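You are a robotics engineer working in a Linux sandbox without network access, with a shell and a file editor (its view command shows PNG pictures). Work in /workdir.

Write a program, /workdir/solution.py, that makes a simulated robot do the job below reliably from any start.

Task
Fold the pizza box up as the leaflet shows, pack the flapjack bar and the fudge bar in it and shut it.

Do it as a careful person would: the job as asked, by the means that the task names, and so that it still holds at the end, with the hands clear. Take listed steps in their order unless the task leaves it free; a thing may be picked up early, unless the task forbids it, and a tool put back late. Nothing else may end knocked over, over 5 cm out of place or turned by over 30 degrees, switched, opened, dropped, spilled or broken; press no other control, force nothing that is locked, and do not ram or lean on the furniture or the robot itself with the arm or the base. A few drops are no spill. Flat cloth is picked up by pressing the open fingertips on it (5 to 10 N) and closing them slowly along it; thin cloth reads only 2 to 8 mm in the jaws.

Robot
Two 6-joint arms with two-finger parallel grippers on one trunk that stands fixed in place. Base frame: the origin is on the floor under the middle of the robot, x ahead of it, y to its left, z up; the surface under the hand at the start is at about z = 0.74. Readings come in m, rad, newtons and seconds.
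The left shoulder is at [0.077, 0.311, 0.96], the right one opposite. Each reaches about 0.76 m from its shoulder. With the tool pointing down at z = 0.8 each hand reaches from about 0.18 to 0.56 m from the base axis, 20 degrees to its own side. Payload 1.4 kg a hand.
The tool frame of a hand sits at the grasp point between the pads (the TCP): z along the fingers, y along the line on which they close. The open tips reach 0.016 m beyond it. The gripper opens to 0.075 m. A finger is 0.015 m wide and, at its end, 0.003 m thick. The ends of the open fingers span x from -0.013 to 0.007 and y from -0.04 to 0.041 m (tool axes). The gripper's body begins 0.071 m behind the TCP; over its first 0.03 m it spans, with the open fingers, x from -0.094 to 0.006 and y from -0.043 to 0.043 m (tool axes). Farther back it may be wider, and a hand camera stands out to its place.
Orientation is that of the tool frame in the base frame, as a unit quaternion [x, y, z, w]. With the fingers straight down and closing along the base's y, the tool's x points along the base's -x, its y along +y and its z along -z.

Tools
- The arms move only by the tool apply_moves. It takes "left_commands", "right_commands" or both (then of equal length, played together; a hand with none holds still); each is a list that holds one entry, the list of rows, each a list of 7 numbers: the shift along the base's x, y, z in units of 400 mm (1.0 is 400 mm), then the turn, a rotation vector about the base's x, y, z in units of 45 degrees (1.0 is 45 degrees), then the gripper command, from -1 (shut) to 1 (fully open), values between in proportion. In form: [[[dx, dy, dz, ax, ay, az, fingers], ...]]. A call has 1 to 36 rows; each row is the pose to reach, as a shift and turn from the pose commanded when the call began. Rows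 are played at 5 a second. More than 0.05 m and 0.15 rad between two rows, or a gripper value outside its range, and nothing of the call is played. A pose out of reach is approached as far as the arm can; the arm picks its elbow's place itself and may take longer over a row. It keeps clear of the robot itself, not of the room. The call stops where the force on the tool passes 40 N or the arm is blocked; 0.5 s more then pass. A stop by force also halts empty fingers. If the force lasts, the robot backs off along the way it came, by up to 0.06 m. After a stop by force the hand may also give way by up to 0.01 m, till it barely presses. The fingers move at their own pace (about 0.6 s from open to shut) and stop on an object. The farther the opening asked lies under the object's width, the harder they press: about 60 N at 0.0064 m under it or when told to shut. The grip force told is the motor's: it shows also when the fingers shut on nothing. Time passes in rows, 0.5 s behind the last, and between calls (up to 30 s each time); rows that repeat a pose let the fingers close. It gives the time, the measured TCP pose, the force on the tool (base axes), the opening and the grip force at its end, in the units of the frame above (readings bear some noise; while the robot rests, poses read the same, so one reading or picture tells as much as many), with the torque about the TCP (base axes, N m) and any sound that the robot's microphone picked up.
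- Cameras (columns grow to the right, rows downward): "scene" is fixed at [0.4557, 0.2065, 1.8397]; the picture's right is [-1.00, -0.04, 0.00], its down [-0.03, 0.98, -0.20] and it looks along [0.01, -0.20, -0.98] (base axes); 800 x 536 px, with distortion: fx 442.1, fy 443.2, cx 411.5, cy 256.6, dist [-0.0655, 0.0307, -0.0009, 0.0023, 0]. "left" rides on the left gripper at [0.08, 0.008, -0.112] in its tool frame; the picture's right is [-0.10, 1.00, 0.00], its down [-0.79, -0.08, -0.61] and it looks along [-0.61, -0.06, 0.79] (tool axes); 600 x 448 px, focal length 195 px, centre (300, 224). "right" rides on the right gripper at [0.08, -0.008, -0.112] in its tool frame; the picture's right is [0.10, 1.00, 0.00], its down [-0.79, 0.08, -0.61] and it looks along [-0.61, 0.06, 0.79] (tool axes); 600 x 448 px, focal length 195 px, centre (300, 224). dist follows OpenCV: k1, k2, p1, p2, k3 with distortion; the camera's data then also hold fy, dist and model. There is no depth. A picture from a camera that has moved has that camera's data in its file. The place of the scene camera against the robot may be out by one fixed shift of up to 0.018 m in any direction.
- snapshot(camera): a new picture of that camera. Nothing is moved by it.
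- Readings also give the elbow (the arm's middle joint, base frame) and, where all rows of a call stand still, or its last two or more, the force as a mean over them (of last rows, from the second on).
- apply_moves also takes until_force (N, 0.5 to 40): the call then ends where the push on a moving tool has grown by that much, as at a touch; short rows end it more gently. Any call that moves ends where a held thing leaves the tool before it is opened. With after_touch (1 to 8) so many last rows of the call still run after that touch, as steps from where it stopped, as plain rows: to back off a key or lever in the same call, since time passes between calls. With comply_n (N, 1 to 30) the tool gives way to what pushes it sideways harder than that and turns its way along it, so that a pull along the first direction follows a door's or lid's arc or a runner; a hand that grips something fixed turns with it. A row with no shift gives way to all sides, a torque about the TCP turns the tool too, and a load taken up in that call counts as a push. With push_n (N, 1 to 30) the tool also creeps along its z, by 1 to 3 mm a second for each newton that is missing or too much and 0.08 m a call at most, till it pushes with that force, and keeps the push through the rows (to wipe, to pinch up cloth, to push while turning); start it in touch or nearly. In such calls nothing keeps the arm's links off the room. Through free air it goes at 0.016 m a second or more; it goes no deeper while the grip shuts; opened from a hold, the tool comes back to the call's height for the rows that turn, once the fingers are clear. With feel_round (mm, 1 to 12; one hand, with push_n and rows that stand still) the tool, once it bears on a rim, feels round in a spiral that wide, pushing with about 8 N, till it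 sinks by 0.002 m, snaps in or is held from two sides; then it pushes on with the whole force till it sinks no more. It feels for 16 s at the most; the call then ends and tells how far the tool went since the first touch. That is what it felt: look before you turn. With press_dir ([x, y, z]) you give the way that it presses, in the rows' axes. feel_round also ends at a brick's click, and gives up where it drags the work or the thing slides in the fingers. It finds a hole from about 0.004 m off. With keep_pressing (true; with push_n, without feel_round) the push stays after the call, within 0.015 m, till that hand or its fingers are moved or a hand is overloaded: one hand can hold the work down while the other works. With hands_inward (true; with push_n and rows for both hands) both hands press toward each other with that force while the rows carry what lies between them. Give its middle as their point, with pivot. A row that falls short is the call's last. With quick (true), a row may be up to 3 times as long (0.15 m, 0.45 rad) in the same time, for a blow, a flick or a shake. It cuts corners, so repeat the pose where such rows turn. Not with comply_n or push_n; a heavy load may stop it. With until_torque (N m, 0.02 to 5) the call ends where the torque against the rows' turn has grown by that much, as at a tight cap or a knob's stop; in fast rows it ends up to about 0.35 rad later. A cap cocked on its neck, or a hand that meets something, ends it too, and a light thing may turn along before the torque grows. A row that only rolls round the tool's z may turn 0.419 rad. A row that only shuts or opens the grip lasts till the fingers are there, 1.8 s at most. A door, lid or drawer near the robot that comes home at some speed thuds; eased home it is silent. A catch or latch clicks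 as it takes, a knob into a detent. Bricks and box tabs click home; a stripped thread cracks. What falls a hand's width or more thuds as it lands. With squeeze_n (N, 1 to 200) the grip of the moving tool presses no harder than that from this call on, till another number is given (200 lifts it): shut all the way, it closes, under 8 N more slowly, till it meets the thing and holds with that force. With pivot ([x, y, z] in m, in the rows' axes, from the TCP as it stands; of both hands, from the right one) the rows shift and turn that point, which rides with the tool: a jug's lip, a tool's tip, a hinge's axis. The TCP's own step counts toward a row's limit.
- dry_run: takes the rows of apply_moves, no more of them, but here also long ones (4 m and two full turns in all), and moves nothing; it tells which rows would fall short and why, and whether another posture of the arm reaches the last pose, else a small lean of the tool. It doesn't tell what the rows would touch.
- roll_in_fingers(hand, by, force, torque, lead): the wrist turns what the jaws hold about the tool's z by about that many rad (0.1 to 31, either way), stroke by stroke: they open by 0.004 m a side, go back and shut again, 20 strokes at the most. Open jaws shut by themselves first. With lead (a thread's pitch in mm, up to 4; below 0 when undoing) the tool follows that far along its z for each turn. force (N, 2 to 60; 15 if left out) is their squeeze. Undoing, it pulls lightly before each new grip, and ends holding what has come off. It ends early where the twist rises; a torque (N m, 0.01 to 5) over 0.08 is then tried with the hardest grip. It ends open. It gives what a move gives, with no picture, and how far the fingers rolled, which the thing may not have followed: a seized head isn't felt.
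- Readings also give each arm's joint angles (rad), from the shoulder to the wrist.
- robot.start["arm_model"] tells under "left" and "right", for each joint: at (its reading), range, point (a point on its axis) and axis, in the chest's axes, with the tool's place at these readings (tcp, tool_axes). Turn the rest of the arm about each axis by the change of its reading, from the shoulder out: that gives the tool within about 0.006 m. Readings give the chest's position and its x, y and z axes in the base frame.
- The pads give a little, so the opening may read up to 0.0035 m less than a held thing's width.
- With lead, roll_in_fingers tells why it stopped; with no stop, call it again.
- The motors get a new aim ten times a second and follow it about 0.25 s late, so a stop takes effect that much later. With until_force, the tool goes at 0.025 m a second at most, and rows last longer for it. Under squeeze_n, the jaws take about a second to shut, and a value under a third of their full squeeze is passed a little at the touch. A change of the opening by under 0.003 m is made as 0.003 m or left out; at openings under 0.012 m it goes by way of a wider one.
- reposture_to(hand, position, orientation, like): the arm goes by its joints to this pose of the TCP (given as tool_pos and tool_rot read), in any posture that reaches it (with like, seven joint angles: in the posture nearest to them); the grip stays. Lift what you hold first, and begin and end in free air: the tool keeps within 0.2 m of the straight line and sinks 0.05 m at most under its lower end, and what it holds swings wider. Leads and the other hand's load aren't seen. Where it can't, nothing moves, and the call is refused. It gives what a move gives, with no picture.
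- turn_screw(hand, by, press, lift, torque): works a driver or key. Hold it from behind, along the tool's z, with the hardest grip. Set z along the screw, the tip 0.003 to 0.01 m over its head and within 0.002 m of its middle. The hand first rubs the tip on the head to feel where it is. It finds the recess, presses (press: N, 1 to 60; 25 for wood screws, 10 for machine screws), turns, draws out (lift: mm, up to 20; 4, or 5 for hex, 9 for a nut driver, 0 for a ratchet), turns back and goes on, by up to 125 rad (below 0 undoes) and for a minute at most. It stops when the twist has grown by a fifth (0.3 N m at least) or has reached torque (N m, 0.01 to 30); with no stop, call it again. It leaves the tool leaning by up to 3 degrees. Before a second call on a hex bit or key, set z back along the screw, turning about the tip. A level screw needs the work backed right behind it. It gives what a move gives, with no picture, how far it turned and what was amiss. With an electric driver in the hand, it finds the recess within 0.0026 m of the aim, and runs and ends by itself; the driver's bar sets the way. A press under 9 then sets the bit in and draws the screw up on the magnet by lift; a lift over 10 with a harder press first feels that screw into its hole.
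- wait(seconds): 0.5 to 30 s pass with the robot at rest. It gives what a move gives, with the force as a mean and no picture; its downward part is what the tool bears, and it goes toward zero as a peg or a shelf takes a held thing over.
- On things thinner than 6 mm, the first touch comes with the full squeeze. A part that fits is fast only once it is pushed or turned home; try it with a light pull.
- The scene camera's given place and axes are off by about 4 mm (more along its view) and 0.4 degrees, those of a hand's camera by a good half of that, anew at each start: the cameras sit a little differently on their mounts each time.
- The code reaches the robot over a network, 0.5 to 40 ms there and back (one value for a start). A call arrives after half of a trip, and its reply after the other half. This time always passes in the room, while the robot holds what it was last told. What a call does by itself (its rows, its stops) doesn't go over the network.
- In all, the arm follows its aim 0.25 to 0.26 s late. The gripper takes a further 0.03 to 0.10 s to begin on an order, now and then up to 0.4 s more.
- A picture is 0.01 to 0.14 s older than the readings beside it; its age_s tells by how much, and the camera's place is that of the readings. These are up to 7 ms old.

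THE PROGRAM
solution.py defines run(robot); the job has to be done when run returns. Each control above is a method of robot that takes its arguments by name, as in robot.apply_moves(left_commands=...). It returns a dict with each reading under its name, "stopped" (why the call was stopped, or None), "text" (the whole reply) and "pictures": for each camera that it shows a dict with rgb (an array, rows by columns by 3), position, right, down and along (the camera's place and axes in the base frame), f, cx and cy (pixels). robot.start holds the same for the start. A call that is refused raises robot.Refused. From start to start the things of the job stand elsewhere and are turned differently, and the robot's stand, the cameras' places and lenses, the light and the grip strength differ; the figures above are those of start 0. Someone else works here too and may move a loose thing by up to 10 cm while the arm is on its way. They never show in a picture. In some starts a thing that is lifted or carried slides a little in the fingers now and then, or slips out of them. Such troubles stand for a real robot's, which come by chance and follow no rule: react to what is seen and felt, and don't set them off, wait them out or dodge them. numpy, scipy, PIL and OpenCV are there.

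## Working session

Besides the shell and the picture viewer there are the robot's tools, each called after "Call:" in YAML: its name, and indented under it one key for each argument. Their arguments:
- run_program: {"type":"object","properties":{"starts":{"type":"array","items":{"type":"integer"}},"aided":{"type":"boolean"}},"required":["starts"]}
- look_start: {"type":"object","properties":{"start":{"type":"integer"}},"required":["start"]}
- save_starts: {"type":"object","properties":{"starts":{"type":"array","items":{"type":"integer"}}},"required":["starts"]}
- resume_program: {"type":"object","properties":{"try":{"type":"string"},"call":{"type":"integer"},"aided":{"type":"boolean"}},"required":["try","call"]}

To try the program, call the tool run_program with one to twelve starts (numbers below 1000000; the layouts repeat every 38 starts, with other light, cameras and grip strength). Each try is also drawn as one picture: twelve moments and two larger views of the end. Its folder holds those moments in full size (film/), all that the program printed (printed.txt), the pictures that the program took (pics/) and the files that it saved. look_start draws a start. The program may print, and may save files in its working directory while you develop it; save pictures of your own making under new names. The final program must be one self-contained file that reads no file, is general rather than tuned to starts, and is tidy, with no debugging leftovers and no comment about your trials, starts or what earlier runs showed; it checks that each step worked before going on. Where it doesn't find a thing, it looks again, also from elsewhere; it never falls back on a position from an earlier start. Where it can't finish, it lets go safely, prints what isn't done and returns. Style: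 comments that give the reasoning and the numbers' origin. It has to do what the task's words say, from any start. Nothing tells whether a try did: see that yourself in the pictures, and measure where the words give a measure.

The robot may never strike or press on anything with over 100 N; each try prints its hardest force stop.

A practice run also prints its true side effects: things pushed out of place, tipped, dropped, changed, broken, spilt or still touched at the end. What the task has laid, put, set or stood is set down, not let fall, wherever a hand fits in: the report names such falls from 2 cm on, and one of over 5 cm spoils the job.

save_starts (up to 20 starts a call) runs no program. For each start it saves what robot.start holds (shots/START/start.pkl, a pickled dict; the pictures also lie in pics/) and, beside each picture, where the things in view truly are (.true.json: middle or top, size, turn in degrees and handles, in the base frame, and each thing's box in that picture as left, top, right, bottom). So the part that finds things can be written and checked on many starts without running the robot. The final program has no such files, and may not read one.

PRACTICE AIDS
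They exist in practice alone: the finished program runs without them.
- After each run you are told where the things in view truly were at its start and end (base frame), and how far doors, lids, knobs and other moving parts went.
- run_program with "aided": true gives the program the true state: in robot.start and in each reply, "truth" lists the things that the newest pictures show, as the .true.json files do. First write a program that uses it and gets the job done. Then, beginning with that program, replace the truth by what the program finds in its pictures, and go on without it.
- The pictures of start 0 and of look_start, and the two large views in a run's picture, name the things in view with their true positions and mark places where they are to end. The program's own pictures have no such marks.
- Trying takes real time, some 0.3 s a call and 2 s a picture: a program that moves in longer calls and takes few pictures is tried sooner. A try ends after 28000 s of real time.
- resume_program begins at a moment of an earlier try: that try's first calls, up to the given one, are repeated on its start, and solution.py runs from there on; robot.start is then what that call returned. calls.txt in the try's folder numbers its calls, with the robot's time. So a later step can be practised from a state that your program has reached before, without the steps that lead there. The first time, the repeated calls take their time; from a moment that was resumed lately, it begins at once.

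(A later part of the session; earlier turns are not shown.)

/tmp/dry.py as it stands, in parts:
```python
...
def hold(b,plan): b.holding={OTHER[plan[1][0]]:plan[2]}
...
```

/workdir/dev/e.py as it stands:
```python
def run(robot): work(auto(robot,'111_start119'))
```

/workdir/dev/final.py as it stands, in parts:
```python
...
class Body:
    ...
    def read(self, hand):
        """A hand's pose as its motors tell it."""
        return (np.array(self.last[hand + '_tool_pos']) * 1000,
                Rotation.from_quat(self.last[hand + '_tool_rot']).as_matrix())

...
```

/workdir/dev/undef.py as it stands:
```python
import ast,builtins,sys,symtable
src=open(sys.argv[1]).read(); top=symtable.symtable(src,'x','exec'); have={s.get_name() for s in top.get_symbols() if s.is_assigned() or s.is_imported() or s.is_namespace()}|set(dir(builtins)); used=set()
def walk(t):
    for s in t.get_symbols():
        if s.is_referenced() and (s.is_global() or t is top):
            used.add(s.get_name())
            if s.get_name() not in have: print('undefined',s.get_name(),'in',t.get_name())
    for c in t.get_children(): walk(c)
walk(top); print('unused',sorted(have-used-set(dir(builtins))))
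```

```bash
cd /workdir && : > dev/e.py && python3 - <<'E'
p='/workdir/dev/notes2.txt'; t=open(p).read()
a="@ forsqueezein || Under about 5 N the wrapper slides out of the pads, yet a hard grip spoils soft food. So the squeeze is raised in small steps, and only until the motor tells of such a hold."
assert a in t
t=t.replace(a,"@ forsqueezein || Under about 5 N the wrapper slides out of the pads, and a bar cracks somewhere beyond 30 N. 11 N keeps well clear of both; a weak gripper gets a little more.")
t=t.replace("== clear_bar\n","== clear_bar\n@ barring= || A bar that reaches over 90 mm into the box's way would pen the box in: it is worth a tighter grasp, and another try.\n== nudge_bar\n")
open(p,'w').write(t)
E
python3 dev/tidy.py; python3 dev/undef.py dev/final.py; cp dev/final.py solution.py; wc solution.py; python3 -m pyflakes solution.py 2>&1 | head; diff dev/solution_107.py solution.py
```

```text
clash inverse h hand
3906 lines 181572 bytes; too long: []
unused ['name', 'run']
  3906  25784 181572 solution.py
python3.13: No module named pyflakes
758c758,761
<     """The table's near edge as (heading of its inward normal, distance from the origin): table beyond, floor before."""
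---
>     """The table's near edge as (heading of its inward normal, distance from the origin): table beyond, floor before.
>     From low down, the wall past that edge shows in the table's colour; where any camera sees the floor, there is no
>     table.
>     """
759a763
>     table = table * (1 - floor)
1002c1006
<     def recheck(self, view):
---
>     def recheck(self, view, flaps):
1009c1013
<         for name in (*EARS, *WINGS, 'flap'):
---
>         for name in flaps:
1423,1429c1427,1430
<                 for hand in rows:
<                     self.sent[hand] = self.read(hand)
<                     self.halt(hand)
<                 at = re.search(r'row (\d+)', self.last['stopped'])
<                 if not (again and at
<                         and ('limit' in self.last['stopped']
<                              or (carry_on and 'left the tool' in self.last['stopped']))):
---
>                 why = self.last['stopped']
>                 at = re.search(r'row (\d+)', why)
>                 self.recover(*rows)
>                 if not (again and at and ('limit' in why or (carry_on and 'left the tool' in why))):
1459a1461,1474
>     def recover(self, *moving):
>         """A stop sets the commands of both hands to where they are. A hand that was moving or is overloaded stays
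>         there; one that was only holding takes up its push again.
>         """
>         if not self.last['stopped']:
>             return
>         for hand in HANDS:
>             self.sent[hand] = self.read(hand)
>             if hand in moving or hand + ' hand' in self.last['stopped']:
>                 self.halt(hand)
>         for hand in HANDS:
>             if self.aim[hand].force.any():
>                 self.play({hand: [self.aim[hand]] * 2})
> 
1467a1483
>         self.recover()
1484a1501
>         self.recover(hand)
1645c1662
<         body.belief.recheck(view)
---
>         body.belief.recheck(view, (*EARS, *WINGS, 'flap') if body.locked else EARS)
2157c2174
<     if body.holding.get(mate) == how:
---
>     if body.holding.get(mate) == how and body.aim[mate].force.any():
3460,3462c3477,3479
<     # Under about 5 N the wrapper slides out of the pads, yet a hard grip spoils soft food. So the squeeze is raised in
<     # small steps, and only until the motor tells of such a hold.
<     for squeeze in (5, 7, 8):
---
>     # Under about 5 N the wrapper slides out of the pads, and a bar cracks somewhere beyond 30 N. 11 N keeps well clear
>     # of both; a weak gripper gets a little more.
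>     for squeeze in (11, 14):
3464c3481
<         if body.last[hand + '_finger_force'] > 5.5 or not held():
---
>         if body.last[hand + '_finger_force'] > 8 or not held():
3597c3614,3618
<     if room > -1 and worth(hand, goal) + min(room, 3) > min(reach, 3) - 0.15 * in_the_way(lies) + 2:
---
>     # A bar that reaches over 90 mm into the box's way would pen the box in: it is worth a tighter grasp, and another
>     # try.
>     barring = max(in_the_way(lies) - 90, 0)
>     possible = room > -1 - barring / 25
>     if possible and worth(hand, goal) + min(room, 3) > min(reach, 3) - 0.15 * in_the_way(lies) + 2:
3599c3620
<     elif not (reach < -1 and room <= -1 and fetch_bar(body, name)):
---
>     elif not ((reach < -1 and not possible and fetch_bar(body, name)) or barring):
3622a3644,3674
> def nudge_bar(body, name):
>     """Slide a bar that lies in the box, but too near a wall to get a finger behind it, inward by its top. A press of 4
>     N takes it along.
>     """
>     box = body.belief.box()
>     card = Card(box)
>     lies = np.array(body.room.bars[name], float)
>     top = np.array([*lies[:2], TABLE + THICK + BAR[2]])
> 
>     def poses(hand, dx, dy, *lean):
>         return [Pose(top + [dx * t, dy * t, 0], leaning(hand, top, *lean), 0) for t in (0, 1)]
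> 
>     def score(hand, dx, dy, *lean):
>         start, end = poses(hand, dx, dy, *lean)
>         spot = in_box(box, lies + [dx, dy, 0])
>         room = min(body.spare(hand, pose, card, (), bar=name) for pose in (start, end, start.but(Z * 40)))
>         gaps = [8 + beyond(bar_rim(spot), block([*p[:2], TABLE], p[2], BAR / 2)).min() for p in body.packed.values()]
>         return min(room, 8) + min(to_walls(spot), 16, *gaps) - 0.05 * np.hypot(dx, dy) - 0.03 * np.hypot(*lean[:2])
> 
>     value, (hand, *how) = search(score, list(HANDS), (-25, 25), (-25, 25), (-10, 40), (-20, 20), (-100, 100))
>     if value < 0:
>         raise Stuck('the %s bar is stuck against a wall' % name)
>     make_way(body, OTHER[hand])
>     let_go(body, hand)
>     body.travel(hand, poses(hand, *how)[0].but(Z * 70))
>     body.outcomes = ({},)
>     drag(body, hand, *poses(hand, *how), 4)
>     review(body, hand)
>     seek_bar(body, name)
> 
> 
3632a3685,3686
>     if room < 0 and to_walls(in_box(box, body.room.bars[name])) > -15:
>         return nudge_bar(body, name)
```

```bash
cd /workdir && cp solution.py dev/solution_114.py && cp -r src dev/src_114
```

```text
(no output)
```

Call:
run_program:
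  starts: [164,129,130,131,132,133,134,135,136,137,138,139]

```text
start 164: the program ran to its end; ended at 1746 s after 727 calls; force stops 2, the hardest at 40 N; side effects: none; picture: runs/114_start164/film.png
truly, at the start (base frame, m): pizza box middle [0.374, -0.202, 0.741], turned 137.0 degrees; flapjack bar middle [0.54, -0.028, 0.748], turned 136.0 degrees; pizza box inside top [0.373, -0.203, 0.743], turned 137.0 degrees; fudge bar middle [0.672, -0.162, 0.748], turned -21.0 degrees; pizza box back wall middle [0.293, -0.289, 0.741], turned to -0.0 degrees (shut 90.0, open 0.0); pizza box left back ear middle [0.376, -0.365, 0.741], turned to 0.0 degrees (shut 90.0, open 0.0); pizza box left side middle [0.457, -0.279, 0.741], turned to 0.0 degrees (shut 90.0, open 0.0); pizza box right back ear middle [0.211, -0.211, 0.741], turned to 0.0 degrees (shut 90.0, open 0.0); pizza box right side middle [0.291, -0.125, 0.741], turned to 0.0 degrees (shut 90.0, open 0.0); pizza box right front ear middle [0.371, -0.039, 0.741], turned to -0.0 degrees (shut 90.0, open 0.0); pizza box lid middle [0.216, -0.371, 0.741], turned to 0.0 degrees (shut 90.0, open 0.0); pizza box left lid wing middle [0.289, -0.444, 0.741], turned to 0.0 degrees (shut 90.0, open 0.0); pizza box front wall middle [0.455, -0.115, 0.741], turned to -0.0 degrees (shut 90.0, open 0.0); pizza box left front ear middle [0.537, -0.193, 0.741], turned to -0.0 degrees (shut 90.0, open 0.0); pizza box right lid wing middle [0.139, -0.304, 0.741], turned to 0.0 degrees (shut 90.0, open 0.0); pizza box wall top middle [0.475, -0.094, 0.741], turned to -0.0 degrees (shut 90.0, open 0.0)
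truly, at the end (base frame, m): pizza box middle [0.456, -0.008, 0.741], turned 171.0 degrees; flapjack bar middle [0.465, 0.021, 0.751], turned 171.0 degrees; pizza box inside top [0.456, -0.01, 0.743], turned 171.0 degrees; fudge bar middle [0.458, -0.049, 0.751], turned -9.0 degrees; leaflet middle [0.532, -0.54, 0.873], turned -122.0 degrees; pizza box right back ear middle [0.386, -0.087, 0.768], turned to 90.9 degrees (shut 90.0, open 0.0); pizza box back wall middle [0.443, -0.1, 0.768], turned to 88.6 degrees (shut 90.0, open 0.0); pizza box wall top middle [0.47, 0.079, 0.795], turned to 81.4 degrees (shut 90.0, open 0.0); pizza box front wall middle [0.47, 0.082, 0.768], turned to 89.5 degrees (shut 90.0, open 0.0); pizza box inner wall middle [0.469, 0.075, 0.769], turned to 97.8 degrees (shut 90.0, open 0.0); pizza box lid flap middle [0.468, 0.071, 0.766], turned to 86.4 degrees (shut 90.0, open 0.0); pizza box right lid wing middle [0.375, 0.0, 0.77], turned to 89.6 degrees (shut 90.0, open 0.0); pizza box right side middle [0.371, 0.005, 0.768], turned to 89.6 degrees (shut 90.0, open 0.0)
truly, parts that move: pizza box back wall turns from 90 (shut) to 0 (open) degrees: -0 at the start, -17.5 to 90.5 on the way, 88.6 at the end; pizza box left back ear turns from 90 (shut) to 0 (open) degrees: 0 at the start, -14.8 to 162.3 on the way, 90.7 at the end; pizza box left side turns from 90 (shut) to 0 (open) degrees: 0 at the start, 0 to 141.8 on the way, 89.6 at the end; pizza box right back ear turns from 90 (shut) to 0 (open) degrees: 0 at the start, -4.6 to 162.8 on the way, 90.9 at the end; pizza box right side turns from 90 (shut) to 0 (open) degrees: 0 at the start, 0 to 136.9 on the way, 89.6 at the end; pizza box right front ear turns from 90 (shut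) to 0 (open) degrees: -0 at the start, -4.6 to 150.4 on the way, 89.6 at the end; pizza box lid turns from 90 (shut) to 0 (open) degrees: 0 at the start, -14.2 to 93.9 on the way, 93.6 at the end; pizza box left lid wing turns from 90 (shut) to 0 (open) degrees: 0 at the start, 0 to 153.3 on the way, 88.1 at the end
The box is folded, packed and shut.

start 129: the program ran to its end; ended at 2101 s after 879 calls; force stops 3, the hardest at 40 N; side effects: none; picture: runs/114_start129/film.png
truly, at the start (base frame, m): pizza box middle [0.424, -0.205, 0.741], turned 98.0 degrees; flapjack bar middle [0.591, 0.108, 0.748], turned -151.0 degrees; pizza box inside top [0.422, -0.205, 0.743], turned 98.0 degrees; fudge bar middle [0.47, 0.036, 0.748], turned -6.0 degrees; pizza box back wall middle [0.306, -0.22, 0.741], turned to -0.0 degrees (shut 90.0, open 0.0); pizza box right back ear middle [0.292, -0.108, 0.741], turned to 0.0 degrees (shut 90.0, open 0.0); pizza box left back ear middle [0.322, -0.332, 0.741], turned to 0.0 degrees (shut 90.0, open 0.0); pizza box right side middle [0.409, -0.092, 0.741], turned to 0.0 degrees (shut 90.0, open 0.0); pizza box lid middle [0.194, -0.235, 0.741], turned to 0.0 degrees (shut 90.0, open 0.0); pizza box left side middle [0.438, -0.317, 0.741], turned to -0.0 degrees (shut 90.0, open 0.0); pizza box right lid wing middle [0.177, -0.133, 0.741], turned to 0.0 degrees (shut 90.0, open 0.0); pizza box left lid wing middle [0.204, -0.337, 0.741], turned to 0.0 degrees (shut 90.0, open 0.0); pizza box front wall middle [0.541, -0.189, 0.741], turned to -0.0 degrees (shut 90.0, open 0.0); pizza box right front ear middle [0.525, -0.077, 0.741], turned to -0.0 degrees (shut 90.0, open 0.0); pizza box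 wall top middle [0.57, -0.185, 0.741], turned to -0.0 degrees (shut 90.0, open 0.0); pizza box left front ear middle [0.555, -0.301, 0.741], turned to -0.0 degrees (shut 90.0, open 0.0)
truly, at the end (base frame, m): pizza box middle [0.487, 0.078, 0.741], turned -176.0 degrees; flapjack bar middle [0.498, 0.029, 0.751], turned -176.0 degrees; pizza box inside top [0.488, 0.076, 0.743], turned -176.0 degrees; fudge bar middle [0.495, 0.1, 0.751], turned 0.0 degrees; pizza box lid flap middle [0.507, -0.216, 0.859], turned to 63.2 degrees (shut 90.0, open 0.0); pizza box right lid wing middle [0.418, -0.139, 0.816], turned to 85.6 degrees (shut 90.0, open 0.0); pizza box wall top middle [0.482, 0.166, 0.795], turned to 86.9 degrees (shut 90.0, open 0.0); pizza box front wall middle [0.481, 0.17, 0.768], turned to 89.5 degrees (shut 90.0, open 0.0); pizza box inner wall middle [0.482, 0.163, 0.769], turned to 92.3 degrees (shut 90.0, open 0.0); pizza box lid middle [0.502, -0.141, 0.796], turned to 13.3 degrees (shut 90.0, open 0.0); pizza box right side middle [0.401, 0.072, 0.768], turned to 89.1 degrees (shut 90.0, open 0.0); pizza box left lid wing middle [0.588, -0.128, 0.816], turned to 75.3 degrees (shut 90.0, open 0.0); leaflet middle [0.676, -0.471, 0.873], turned -139.0 degrees
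truly, parts that move: pizza box back wall turns from 90 (shut) to 0 (open) degrees: -0 at the start, -0.7 to 90.8 on the way, 15 at the end; pizza box right back ear turns from 90 (shut) to 0 (open) degrees: 0 at the start, -12.9 to 163.1 on the way, 95.8 at the end; pizza box left back ear turns from 90 (shut) to 0 (open) degrees: 0 at the start, -15 to 171 on the way, 94.3 at the end; pizza box right side turns from 90 (shut) to 0 (open) degrees: 0 at the start, 0 to 140.9 on the way, 89.1 at the end; pizza box lid turns from 90 (shut) to 0 (open) degrees: 0 at the start, -4.9 to 42.7 on the way, 13.3 at the end; pizza box left side turns from 90 (shut) to 0 (open) degrees: -0 at the start, -0 to 141.9 on the way, 89 at the end; pizza box right lid wing turns from 90 (shut) to 0 (open) degrees: 0 at the start, 0 to 164.1 on the way, 85.6 at the end; pizza box left lid wing turns from 90 (shut) to 0 (open) degrees: 0 at the start, 0 to 151.3 on the way, 75.3 at the end
Not done: "shut the lid" and the steps after it.

start 130: the program ran to its end; ended at 1532 s after 612 calls; force stops 1, the hardest at 40 N; side effects: none; picture: runs/114_start130/film.png
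truly, at the start (base frame, m): pizza box middle [0.387, -0.144, 0.741], turned 158.0 degrees; flapjack bar middle [0.295, 0.195, 0.748], turned 30.0 degrees; pizza box inside top [0.386, -0.145, 0.743], turned 158.0 degrees; fudge bar middle [0.592, 0.143, 0.748], turned 103.0 degrees; pizza box right side middle [0.282, -0.102, 0.741], turned to 0.0 degrees (shut 90.0, open 0.0); pizza box right front ear middle [0.325, 0.007, 0.741], turned to -0.0 degrees (shut 90.0, open 0.0); pizza box front wall middle [0.43, -0.034, 0.741], turned to -0.0 degrees (shut 90.0, open 0.0); pizza box right back ear middle [0.238, -0.211, 0.741], turned to 0.0 degrees (shut 90.0, open 0.0); pizza box wall top middle [0.442, -0.006, 0.741], turned to -0.0 degrees (shut 90.0, open 0.0); pizza box back wall middle [0.343, -0.254, 0.741], turned to -0.0 degrees (shut 90.0, open 0.0); pizza box inner wall middle [0.452, 0.021, 0.741], turned to -0.0 degrees (shut 90.0, open 0.0); pizza box left side middle [0.492, -0.186, 0.741], turned to -0.0 degrees (shut 90.0, open 0.0); pizza box left front ear middle [0.535, -0.077, 0.741], turned to -0.0 degrees (shut 90.0, open 0.0); pizza box left back ear middle [0.448, -0.295, 0.741], turned to 0.0 degrees (shut 90.0, open 0.0); pizza box right lid wing middle [0.204, -0.324, 0.741], turned to 0.0 degrees (shut 90.0, open 0.0); pizza box lid middle [0.301, -0.359, 0.741], turned to 0.0 degrees (shut 90.0, open 0.0)
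truly, at the end (base frame, m): pizza box middle [0.433, -0.003, 0.741], turned 180.0 degrees; flapjack bar middle [0.399, -0.006, 0.751], turned -90.0 degrees; pizza box inside top [0.433, -0.004, 0.743], turned 180.0 degrees; fudge bar middle [0.466, -0.007, 0.751], turned 89.0 degrees; pizza box right back ear middle [0.375, -0.086, 0.768], turned to 98.3 degrees (shut 90.0, open 0.0); pizza box wall top middle [0.434, 0.086, 0.795], turned to 81.3 degrees (shut 90.0, open 0.0); pizza box front wall middle [0.434, 0.089, 0.768], turned to 89.5 degrees (shut 90.0, open 0.0); pizza box back wall middle [0.433, -0.094, 0.768], turned to 89.5 degrees (shut 90.0, open 0.0); pizza box inner wall middle [0.434, 0.082, 0.769], turned to 97.8 degrees (shut 90.0, open 0.0); pizza box lid flap middle [0.434, 0.078, 0.766], turned to 87.5 degrees (shut 90.0, open 0.0); pizza box right lid wing middle [0.351, -0.005, 0.77], turned to 89.5 degrees (shut 90.0, open 0.0); pizza box right side middle [0.347, -0.002, 0.768], turned to 89.8 degrees (shut 90.0, open 0.0)
truly, parts that move: pizza box right side turns from 90 (shut) to 0 (open) degrees: 0 at the start, 0 to 137.4 on the way, 89.8 at the end; pizza box right front ear turns from 90 (shut) to 0 (open) degrees: -0 at the start, -5.8 to 150.9 on the way, 89.6 at the end; pizza box front wall turns from 90 (shut) to 0 (open) degrees: -0 at the start, -0.1 to 94 on the way, 89.5 at the end; pizza box right back ear turns from 90 (shut) to 0 (open) degrees: 0 at the start, -5.8 to 170.7 on the way, 98.3 at the end; pizza box wall top turns from 90 (shut) to 0 (open) degrees: -0 at the start, -17.1 to 83 on the way, 81.3 at the end; pizza box back wall turns from 90 (shut) to 0 (open) degrees: -0 at the start, -1.1 to 90.5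 on the way, 89.5 at the end; pizza box inner wall turns from 90 (shut) to 0 (open) degrees: -0 at the start, -0 to 129.6 on the way, 97.8 at the end; pizza box left side turns from 90 (shut) to 0 (open) degrees: -0 at the start, -0 to 141.1 on the way, 89.5 at the end
The box is folded, packed and shut.

start 131: the program ran to its end; ended at 1297 s after 552 calls; force stops 0; side effects: none; picture: runs/114_start131/film.png
truly, at the start (base frame, m): pizza box middle [0.506, -0.183, 0.741], turned 166.0 degrees; flapjack bar middle [0.348, 0.101, 0.748], turned -95.0 degrees; pizza box inside top [0.505, -0.185, 0.743], turned 166.0 degrees; fudge bar middle [0.582, 0.195, 0.748], turned 95.0 degrees; pizza box right lid wing middle [0.35, -0.387, 0.741], turned to 0.0 degrees (shut 90.0, open 0.0); pizza box lid flap middle [0.426, -0.513, 0.741], turned to 0.0 degrees (shut 90.0, open 0.0); pizza box lid middle [0.451, -0.408, 0.741], turned to 0.0 degrees (shut 90.0, open 0.0); pizza box right back ear middle [0.368, -0.271, 0.741], turned to 0.0 degrees (shut 90.0, open 0.0); pizza box back wall middle [0.478, -0.298, 0.741], turned to -0.0 degrees (shut 90.0, open 0.0); pizza box left lid wing middle [0.55, -0.436, 0.741], turned to 0.0 degrees (shut 90.0, open 0.0); pizza box right side middle [0.396, -0.157, 0.741], turned to 0.0 degrees (shut 90.0, open 0.0)
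truly, at the end (base frame, m): pizza box middle [0.453, 0.0, 0.741], turned 179.0 degrees; flapjack bar middle [0.454, -0.036, 0.751], turned 179.0 degrees; pizza box inside top [0.453, -0.002, 0.743], turned 179.0 degrees; fudge bar middle [0.454, 0.034, 0.751], turned 179.0 degrees; pizza box right back ear middle [0.395, -0.088, 0.768], turned to 90.4 degrees (shut 90.0, open 0.0); pizza box wall top middle [0.455, 0.088, 0.795], turned to 80.0 degrees (shut 90.0, open 0.0); pizza box back wall middle [0.452, -0.093, 0.768], turned to 88.1 degrees (shut 90.0, open 0.0); pizza box front wall middle [0.455, 0.091, 0.768], turned to 89.6 degrees (shut 90.0, open 0.0); pizza box inner wall middle [0.455, 0.084, 0.77], turned to 99.1 degrees (shut 90.0, open 0.0); pizza box lid flap middle [0.455, 0.08, 0.766], turned to 85.8 degrees (shut 90.0, open 0.0); pizza box right lid wing middle [0.371, -0.003, 0.77], turned to 88.1 degrees (shut 90.0, open 0.0); pizza box right side middle [0.367, 0.001, 0.768], turned to 89.6 degrees (shut 90.0, open 0.0)
truly, parts that move: pizza box right lid wing turns from 90 (shut) to 0 (open) degrees: 0 at the start, 0 to 148.8 on the way, 88.1 at the end; pizza box lid flap turns from 90 (shut) to 0 (open) degrees: 0 at the start, 0 to 119.1 on the way, 85.8 at the end; pizza box lid turns from 90 (shut) to 0 (open) degrees: 0 at the start, -4.6 to 94.4 on the way, 94.1 at the end; pizza box right back ear turns from 90 (shut) to 0 (open) degrees: 0 at the start, -11.6 to 159.6 on the way, 90.4 at the end; pizza box back wall turns from 90 (shut) to 0 (open) degrees: -0 at the start, -0.1 to 90.5 on the way, 88.1 at the end; pizza box left lid wing turns from 90 (shut) to 0 (open) degrees: 0 at the start, 0 to 151.7 on the way, 89.3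 at the end; pizza box right side turns from 90 (shut) to 0 (open) degrees: 0 at the start, 0 to 140.3 on the way, 89.6 at the end; pizza box left back ear turns from 90 (shut) to 0 (open) degrees: 0 at the start, -11.3 to 164.1 on the way, 90.3 at the end
The box is folded, packed and shut.

start 132: the program ran to its end; ended at 1487 s after 599 calls; force stops 1, the hardest at 40 N; side effects: none; picture: runs/114_start132/film.png
truly, at the start (base frame, m): pizza box middle [0.367, -0.144, 0.741], turned 110.0 degrees; flapjack bar middle [0.493, 0.161, 0.748], turned -122.0 degrees; pizza box inside top [0.366, -0.145, 0.743], turned 110.0 degrees; fudge bar middle [0.584, 0.069, 0.748], turned -179.0 degrees; pizza box right side middle [0.328, -0.038, 0.741], turned to 0.0 degrees (shut 90.0, open 0.0); pizza box back wall middle [0.256, -0.185, 0.741], turned to -0.0 degrees (shut 90.0, open 0.0); pizza box right back ear middle [0.218, -0.079, 0.741], turned to 0.0 degrees (shut 90.0, open 0.0); pizza box front wall middle [0.478, -0.104, 0.741], turned to -0.0 degrees (shut 90.0, open 0.0); pizza box right front ear middle [0.438, 0.002, 0.741], turned to -0.0 degrees (shut 90.0, open 0.0); pizza box left side middle [0.406, -0.251, 0.741], turned to 0.0 degrees (shut 90.0, open 0.0); pizza box left back ear middle [0.296, -0.291, 0.741], turned to 0.0 degrees (shut 90.0, open 0.0); pizza box wall top middle [0.506, -0.093, 0.741], turned to -0.0 degrees (shut 90.0, open 0.0); pizza box lid middle [0.15, -0.224, 0.741], turned to 0.0 degrees (shut 90.0, open 0.0); pizza box right lid wing middle [0.111, -0.129, 0.741], turned to 0.0 degrees (shut 90.0, open 0.0); pizza box inner wall middle [0.534, -0.083, 0.741], turned to -0.0 degrees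 (shut 90.0, open 0.0); pizza box left front ear middle [0.516, -0.21, 0.741], turned to -0.0 degrees (shut 90.0, open 0.0)
truly, at the end (base frame, m): pizza box middle [0.422, 0.038, 0.741], turned 172.0 degrees; flapjack bar middle [0.42, 0.0, 0.751], turned 173.0 degrees; pizza box inside top [0.422, 0.036, 0.743], turned 172.0 degrees; fudge bar middle [0.427, 0.069, 0.751], turned 175.0 degrees; pizza box wall top middle [0.434, 0.126, 0.795], turned to 80.0 degrees (shut 90.0, open 0.0); pizza box front wall middle [0.434, 0.129, 0.768], turned to 89.6 degrees (shut 90.0, open 0.0); pizza box inner wall middle [0.433, 0.122, 0.77], turned to 99.1 degrees (shut 90.0, open 0.0); leaflet middle [0.597, -0.319, 0.873], turned -130.0 degrees; pizza box lid flap middle [0.433, 0.118, 0.766], turned to 87.4 degrees (shut 90.0, open 0.0); pizza box right side middle [0.336, 0.05, 0.768], turned to 89.5 degrees (shut 90.0, open 0.0); pizza box right lid wing middle [0.34, 0.046, 0.77], turned to 88.1 degrees (shut 90.0, open 0.0); pizza box right back ear middle [0.354, -0.042, 0.768], turned to 89.6 degrees (shut 90.0, open 0.0); pizza box back wall middle [0.41, -0.053, 0.768], turned to 89.5 degrees (shut 90.0, open 0.0); pizza box lid middle [0.421, 0.033, 0.791], turned to 92.7 degrees (shut 90.0, open 0.0)
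truly, parts that move: pizza box right side turns from 90 (shut) to 0 (open) degrees: 0 at the start, 0 to 138.3 on the way, 89.5 at the end; pizza box back wall turns from 90 (shut) to 0 (open) degrees: -0 at the start, -1.1 to 90.5 on the way, 89.5 at the end; pizza box right back ear turns from 90 (shut) to 0 (open) degrees: 0 at the start, -7.6 to 169.2 on the way, 89.6 at the end; pizza box front wall turns from 90 (shut) to 0 (open) degrees: -0 at the start, -0.4 to 91.4 on the way, 89.6 at the end; pizza box right front ear turns from 90 (shut) to 0 (open) degrees: -0 at the start, -7.6 to 147.5 on the way, 89.6 at the end; pizza box left side turns from 90 (shut) to 0 (open) degrees: 0 at the start, 0 to 141.4 on the way, 89.5 at the end; pizza box left back ear turns from 90 (shut) to 0 (open) degrees: 0 at the start, -14 to 159.8 on the way, 89.6 at the end; pizza box wall top turns from 90 (shut) to 0 (open) degrees: -0 at the start, -0 to 81.4 on the way, 80 at the end
The box is folded, packed and shut.

start 133: the program ran to its end; ended at 1451 s after 555 calls; force stops 1, the hardest at 40 N; side effects: none; picture: runs/114_start133/film.png
truly, at the start (base frame, m): pizza box middle [0.361, -0.074, 0.741], turned 127.0 degrees; flapjack bar middle [0.603, 0.25, 0.748], turned -26.0 degrees; pizza box inside top [0.36, -0.075, 0.743], turned 127.0 degrees; fudge bar middle [0.697, 0.121, 0.748], turned 144.0 degrees; pizza box back wall middle [0.266, -0.144, 0.741], turned to -0.0 degrees (shut 90.0, open 0.0); pizza box right side middle [0.293, 0.017, 0.741], turned to 0.0 degrees (shut 90.0, open 0.0); pizza box left side middle [0.428, -0.164, 0.741], turned to 0.0 degrees (shut 90.0, open 0.0); pizza box right back ear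 middle [0.199, -0.053, 0.741], turned to 0.0 degrees (shut 90.0, open 0.0); pizza box left back ear middle [0.334, -0.234, 0.741], turned to 0.0 degrees (shut 90.0, open 0.0); pizza box front wall middle [0.456, -0.003, 0.741], turned to -0.0 degrees (shut 90.0, open 0.0); pizza box lid middle [0.175, -0.212, 0.741], turned to 0.0 degrees (shut 90.0, open 0.0); pizza box wall top middle [0.48, 0.015, 0.741], turned to -0.0 degrees (shut 90.0, open 0.0); pizza box right front ear middle [0.388, 0.087, 0.741], turned to -0.0 degrees (shut 90.0, open 0.0); pizza box left front ear middle [0.523, -0.094, 0.741], turned to -0.0 degrees (shut 90.0, open 0.0); pizza box right lid wing middle [0.111, -0.131, 0.741], turned to 0.0 degrees (shut 90.0, open 0.0); pizza box left lid wing middle [0.234, -0.296, 0.741], turned to 0.0 degrees (shut 90.0, open 0.0)
truly, at the end (base frame, m): pizza box middle [0.363, -0.031, 0.741], turned 167.0 degrees; flapjack bar middle [0.357, -0.069, 0.751], turned -12.0 degrees; pizza box inside top [0.363, -0.033, 0.743], turned 167.0 degrees; fudge bar middle [0.373, -0.004, 0.751], turned 167.0 degrees; pizza box back wall middle [0.342, -0.121, 0.768], turned to 88.9 degrees (shut 90.0, open 0.0); pizza box right back ear middle [0.288, -0.102, 0.768], turned to 94.3 degrees (shut 90.0, open 0.0); leaflet middle [0.6, -0.295, 0.873], turned -141.0 degrees; pizza box wall top middle [0.383, 0.055, 0.795], turned to 78.0 degrees (shut 90.0, open 0.0); pizza box front wall middle [0.384, 0.058, 0.768], turned to 89.6 degrees (shut 90.0, open 0.0); pizza box inner wall middle [0.382, 0.051, 0.77], turned to 101.0 degrees (shut 90.0, open 0.0); pizza box lid middle [0.362, -0.037, 0.791], turned to 93.3 degrees (shut 90.0, open 0.0); pizza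 box lid flap middle [0.381, 0.047, 0.766], turned to 86.8 degrees (shut 90.0, open 0.0); pizza box right lid wing middle [0.282, -0.016, 0.77], turned to 88.1 degrees (shut 90.0, open 0.0); pizza box right side middle [0.279, -0.012, 0.768], turned to 89.7 degrees (shut 90.0, open 0.0); pizza box left side middle [0.447, -0.051, 0.768], turned to 89.6 degrees (shut 90.0, open 0.0)
truly, parts that move: pizza box back wall turns from 90 (shut) to 0 (open) degrees: -0 at the start, -0.3 to 90.5 on the way, 88.9 at the end; pizza box right side turns from 90 (shut) to 0 (open) degrees: 0 at the start, 0 to 141.1 on the way, 89.7 at the end; pizza box left side turns from 90 (shut) to 0 (open) degrees: 0 at the start, 0 to 141.7 on the way, 89.6 at the end; pizza box right back ear turns from 90 (shut) to 0 (open) degrees: 0 at the start, -13.3 to 162 on the way, 94.3 at the end; pizza box left back ear turns from 90 (shut) to 0 (open) degrees: 0 at the start, -11.7 to 170.7 on the way, 91 at the end; pizza box front wall turns from 90 (shut) to 0 (open) degrees: -0 at the start, -0.1 to 93.2 on the way, 89.6 at the end; pizza box lid turns from 90 (shut) to 0 (open) degrees: 0 at the start, -7.7 to 93.3 on the way, 93.3 at the end; pizza box wall top turns from 90 (shut) to 0 (open) degrees: -0 at the start, -0.2 to 79.5 on the way, 78 at the end
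The box is folded, packed and shut.

start 134: the program ran to its end; ended at 1280 s after 547 calls; force stops 1, the hardest at 40 N; side effects: none; picture: runs/114_start134/film.png
truly, at the start (base frame, m): pizza box middle [0.354, -0.17, 0.741], turned 173.0 degrees; flapjack bar middle [0.369, 0.093, 0.748], turned 178.0 degrees; pizza box inside top [0.354, -0.172, 0.743], turned 173.0 degrees; fudge bar middle [0.511, 0.202, 0.748], turned 54.0 degrees; pizza box back wall middle [0.339, -0.287, 0.741], turned to -0.0 degrees (shut 90.0, open 0.0); pizza box right side middle [0.242, -0.156, 0.741], turned to 0.0 degrees (shut 90.0, open 0.0); pizza box left side middle [0.466, -0.184, 0.741], turned to 0.0 degrees (shut 90.0, open 0.0); pizza box front wall middle [0.369, -0.053, 0.741], turned to -0.0 degrees (shut 90.0, open 0.0); pizza box right back ear middle [0.227, -0.272, 0.741], turned to 0.0 degrees (shut 90.0, open 0.0); pizza box left back ear middle [0.451, -0.301, 0.741], turned to 0.0 degrees (shut 90.0, open 0.0); pizza box wall top middle [0.373, -0.023, 0.741], turned to -0.0 degrees (shut 90.0, open 0.0); pizza box right front ear middle [0.257, -0.039, 0.741], turned to -0.0 degrees (shut 90.0, open 0.0); pizza box left front ear middle [0.481, -0.068, 0.741], turned to -0.0 degrees (shut 90.0, open 0.0); pizza box inner wall middle [0.376, 0.006, 0.741], turned to -0.0 degrees (shut 90.0, open 0.0); pizza box lid middle [0.325, -0.399, 0.741], turned to 0.0 degrees (shut 90.0, open 0.0); pizza box right lid wing middle [0.222, -0.39, 0.741], turned to 0.0 degrees (shut 90.0, open 0.0)
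truly, at the end (base frame, m): pizza box middle [0.442, 0.0, 0.741], turned -180.0 degrees; flapjack bar middle [0.439, -0.034, 0.751], turned 178.0 degrees; fudge bar middle [0.443, 0.033, 0.751], turned -3.0 degrees; pizza box right back ear middle [0.384, -0.088, 0.768], turned to 90.6 degrees (shut 90.0, open 0.0); pizza box wall top middle [0.442, 0.089, 0.795], turned to 80.4 degrees (shut 90.0, open 0.0); pizza box back wall middle [0.442, -0.092, 0.768], turned to 87.9 degrees (shut 90.0, open 0.0); pizza box front wall middle [0.442, 0.092, 0.768], turned to 89.6 degrees (shut 90.0, open 0.0); pizza box inner wall middle [0.442, 0.085, 0.769], turned to 98.7 degrees (shut 90.0, open 0.0); pizza box lid flap middle [0.442, 0.081, 0.766], turned to 85.8 degrees (shut 90.0, open 0.0); pizza box right lid wing middle [0.36, -0.004, 0.771], turned to 91.5 degrees (shut 90.0, open 0.0); pizza box right side middle [0.355, 0.0, 0.768], turned to 89.7 degrees (shut 90.0, open 0.0)
truly, parts that move: pizza box back wall turns from 90 (shut) to 0 (open) degrees: -0 at the start, -1.1 to 90.5 on the way, 87.9 at the end; pizza box right side turns from 90 (shut) to 0 (open) degrees: 0 at the start, 0 to 139.7 on the way, 89.7 at the end; pizza box left side turns from 90 (shut) to 0 (open) degrees: 0 at the start, 0 to 140.2 on the way, 89.7 at the end; pizza box front wall turns from 90 (shut) to 0 (open) degrees: -0 at the start, -0.1 to 91.7 on the way, 89.6 at the end; pizza box right back ear turns from 90 (shut) to 0 (open) degrees: 0 at the start, -10.4 to 165.8 on the way, 90.6 at the end; pizza box left back ear turns from 90 (shut) to 0 (open) degrees: 0 at the start, -11.5 to 165.7 on the way, 90.4 at the end; pizza box wall top turns from 90 (shut) to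 0 (open) degrees: -0 at the start, -0 to 81.8 on the way, 80.4 at the end; pizza box right front ear turns from 90 (shut) to 0 (open) degrees: -0 at the start, -10.5 to 148.3 on the way, 89.6 at the end
The box is folded, packed and shut.

start 135: the program ran to its end; ended at 1352 s after 568 calls; force stops 0; side effects: none; picture: runs/114_start135/film.png
truly, at the start (base frame, m): pizza box middle [0.404, -0.072, 0.741], turned 124.0 degrees; flapjack bar middle [0.61, 0.226, 0.748], turned -43.0 degrees; pizza box inside top [0.403, -0.073, 0.743], turned 124.0 degrees; fudge bar middle [0.703, 0.018, 0.748], turned -155.0 degrees; pizza box back wall middle [0.306, -0.138, 0.741], turned to -0.0 degrees (shut 90.0, open 0.0); pizza box lid middle [0.212, -0.202, 0.741], turned to 0.0 degrees (shut 90.0, open 0.0); pizza box left back ear middle [0.37, -0.232, 0.741], turned to 0.0 degrees (shut 90.0, open 0.0); pizza box right back ear middle [0.244, -0.044, 0.741], turned to 0.0 degrees (shut 90.0, open 0.0); pizza box left lid wing middle [0.267, -0.289, 0.741], turned to 0.0 degrees (shut 90.0, open 0.0); pizza box right lid wing middle [0.152, -0.118, 0.741], turned to 0.0 degrees (shut 90.0, open 0.0); pizza box left side middle [0.468, -0.166, 0.741], turned to 0.0 degrees (shut 90.0, open 0.0); pizza box right side middle [0.341, 0.022, 0.741], turned to 0.0 degrees (shut 90.0, open 0.0); pizza box lid flap middle [0.123, -0.262, 0.741], turned to 0.0 degrees (shut 90.0, open 0.0); pizza box front wall middle [0.502, -0.006, 0.741], turned to -0.0 degrees (shut 90.0, open 0.0); pizza box left front ear middle [0.565, -0.1, 0.741], turned to -0.0 degrees (shut 90.0, open 0.0); pizza box right front ear middle [0.439, 0.087, 0.741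], turned to -0.0 degrees (shut 90.0, open 0.0)
truly, at the end (base frame, m): pizza box middle [0.441, 0.006, 0.741], turned -180.0 degrees; flapjack bar middle [0.443, -0.029, 0.751], turned 0.0 degrees; pizza box inside top [0.441, 0.004, 0.743], turned -180.0 degrees; fudge bar middle [0.439, 0.037, 0.751], turned -178.0 degrees; pizza box wall top middle [0.44, 0.095, 0.795], turned to 78.4 degrees (shut 90.0, open 0.0); pizza box right back ear middle [0.384, -0.083, 0.768], turned to 89.5 degrees (shut 90.0, open 0.0); pizza box front wall middle [0.44, 0.098, 0.768], turned to 89.6 degrees (shut 90.0, open 0.0); pizza box inner wall middle [0.44, 0.091, 0.77], turned to 100.6 degrees (shut 90.0, open 0.0); pizza box lid flap middle [0.44, 0.086, 0.767], turned to 86.3 degrees (shut 90.0, open 0.0); pizza box back wall middle [0.441, -0.086, 0.768], turned to 88.1 degrees (shut 90.0, open 0.0); leaflet middle [0.661, -0.369, 0.873], turned -140.0 degrees; pizza box right side middle [0.354, 0.006, 0.768], turned to 89.6 degrees (shut 90.0, open 0.0); pizza box right lid wing middle [0.358, 0.002, 0.771], turned to 88.1 degrees (shut 90.0, open 0.0)
truly, parts that move: pizza box back wall turns from 90 (shut) to 0 (open) degrees: -0 at the start, -0.7 to 90.5 on the way, 88.1 at the end; pizza box lid turns from 90 (shut) to 0 (open) degrees: 0 at the start, -5.2 to 93.6 on the way, 93.6 at the end; pizza box left back ear turns from 90 (shut) to 0 (open) degrees: 0 at the start, -13.7 to 159.1 on the way, 90.5 at the end; pizza box right back ear turns from 90 (shut) to 0 (open) degrees: 0 at the start, -9.1 to 154.4 on the way, 89.5 at the end; pizza box left lid wing turns from 90 (shut) to 0 (open) degrees: 0 at the start, 0 to 151.8 on the way, 88 at the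 end; pizza box right lid wing turns from 90 (shut) to 0 (open) degrees: 0 at the start, 0 to 148.7 on the way, 88.1 at the end; pizza box left side turns from 90 (shut) to 0 (open) degrees: 0 at the start, 0 to 141.3 on the way, 89.6 at the end; pizza box right side turns from 90 (shut) to 0 (open) degrees: 0 at the start, 0 to 139 on the way, 89.6 at the end
The box is folded, packed and shut.

start 136: the program ran to its end; ended at 1445 s after 573 calls; force stops 1, the hardest at 40 N; side effects: none; picture: runs/114_start136/film.png
truly, at the start (base frame, m): pizza box middle [0.326, -0.121, 0.741], turned 136.0 degrees; flapjack bar middle [0.581, -0.079, 0.748], turned 174.0 degrees; pizza box inside top [0.325, -0.122, 0.743], turned 136.0 degrees; fudge bar middle [0.506, 0.096, 0.748], turned -142.0 degrees; pizza box back wall middle [0.244, -0.206, 0.741], turned to -0.0 degrees (shut 90.0, open 0.0); pizza box left back ear middle [0.326, -0.284, 0.741], turned to 0.0 degrees (shut 90.0, open 0.0); pizza box left side middle [0.408, -0.2, 0.741], turned to 0.0 degrees (shut 90.0, open 0.0); pizza box right back ear middle [0.163, -0.127, 0.741], turned to 0.0 degrees (shut 90.0, open 0.0); pizza box right side middle [0.245, -0.043, 0.741], turned to 0.0 degrees (shut 90.0, open 0.0); pizza box lid middle [0.166, -0.288, 0.741], turned to 0.0 degrees (shut 90.0, open 0.0); pizza box front wall middle [0.408, -0.036, 0.741], turned to -0.0 degrees (shut 90.0, open 0.0); pizza box left lid wing middle [0.237, -0.361, 0.741], turned to 0.0 degrees (shut 90.0, open 0.0); pizza box right lid wing middle [0.089, -0.219, 0.741], turned to 0.0 degrees (shut 90.0, open 0.0); pizza box left front ear middle [0.489, -0.115, 0.741], turned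 to -0.0 degrees (shut 90.0, open 0.0); pizza box wall top middle [0.429, -0.015, 0.741], turned to -0.0 degrees (shut 90.0, open 0.0); pizza box right front ear middle [0.327, 0.042, 0.741], turned to -0.0 degrees (shut 90.0, open 0.0)
truly, at the end (base frame, m): pizza box middle [0.419, 0.053, 0.741], turned 170.0 degrees; flapjack bar middle [0.432, 0.082, 0.751], turned 170.0 degrees; fudge bar middle [0.421, 0.014, 0.751], turned 170.0 degrees; leaflet middle [0.497, -0.444, 0.873], turned -141.0 degrees; pizza box wall top middle [0.434, 0.141, 0.795], turned to 88.0 degrees (shut 90.0, open 0.0); pizza box front wall middle [0.434, 0.144, 0.768], turned to 89.5 degrees (shut 90.0, open 0.0); pizza box inner wall middle [0.433, 0.137, 0.769], turned to 91.2 degrees (shut 90.0, open 0.0); pizza box lid flap middle [0.433, 0.132, 0.766], turned to 85.6 degrees (shut 90.0, open 0.0); pizza box right side middle [0.334, 0.068, 0.768], turned to 89.7 degrees (shut 90.0, open 0.0); pizza box right lid wing middle [0.338, 0.063, 0.77], turned to 92.2 degrees (shut 90.0, open 0.0); pizza box lid middle [0.418, 0.046, 0.791], turned to 94.3 degrees (shut 90.0, open 0.0); pizza box right back ear middle [0.348, -0.024, 0.768], turned to 90.0 degrees (shut 90.0, open 0.0); pizza box back wall middle [0.404, -0.038, 0.768], turned to 87.9 degrees (shut 90.0, open 0.0)
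truly, parts that move: pizza box back wall turns from 90 (shut) to 0 (open) degrees: -0 at the start, -1.5 to 90.5 on the way, 87.9 at the end; pizza box left back ear turns from 90 (shut) to 0 (open) degrees: 0 at the start, -11.4 to 163.6 on the way, 90 at the end; pizza box left side turns from 90 (shut) to 0 (open) degrees: 0 at the start, 0 to 140.2 on the way, 89.7 at the end; pizza box right back ear turns from 90 (shut) to 0 (open) degrees: 0 at the start, -9.6 to 164 on the way, 90 at the end; pizza box right side turns from 90 (shut) to 0 (open) degrees: 0 at the start, 0 to 139.3 on the way, 89.7 at the end; pizza box lid turns from 90 (shut) to 0 (open) degrees: 0 at the start, -3.5 to 94.3 on the way, 94.3 at the end; pizza box front wall turns from 90 (shut) to 0 (open) degrees: -0 at the start, -0.1 to 92.5 on the way, 89.5 at the end; pizza box left lid wing turns from 90 (shut) to 0 (open) degrees: 0 at the start, 0 to 152.4 on the way, 89.8 at the end
The box is folded, packed and shut.

start 137: the program ran to its end; ended at 1516 s after 607 calls; force stops 0; side effects: none; picture: runs/114_start137/film.png
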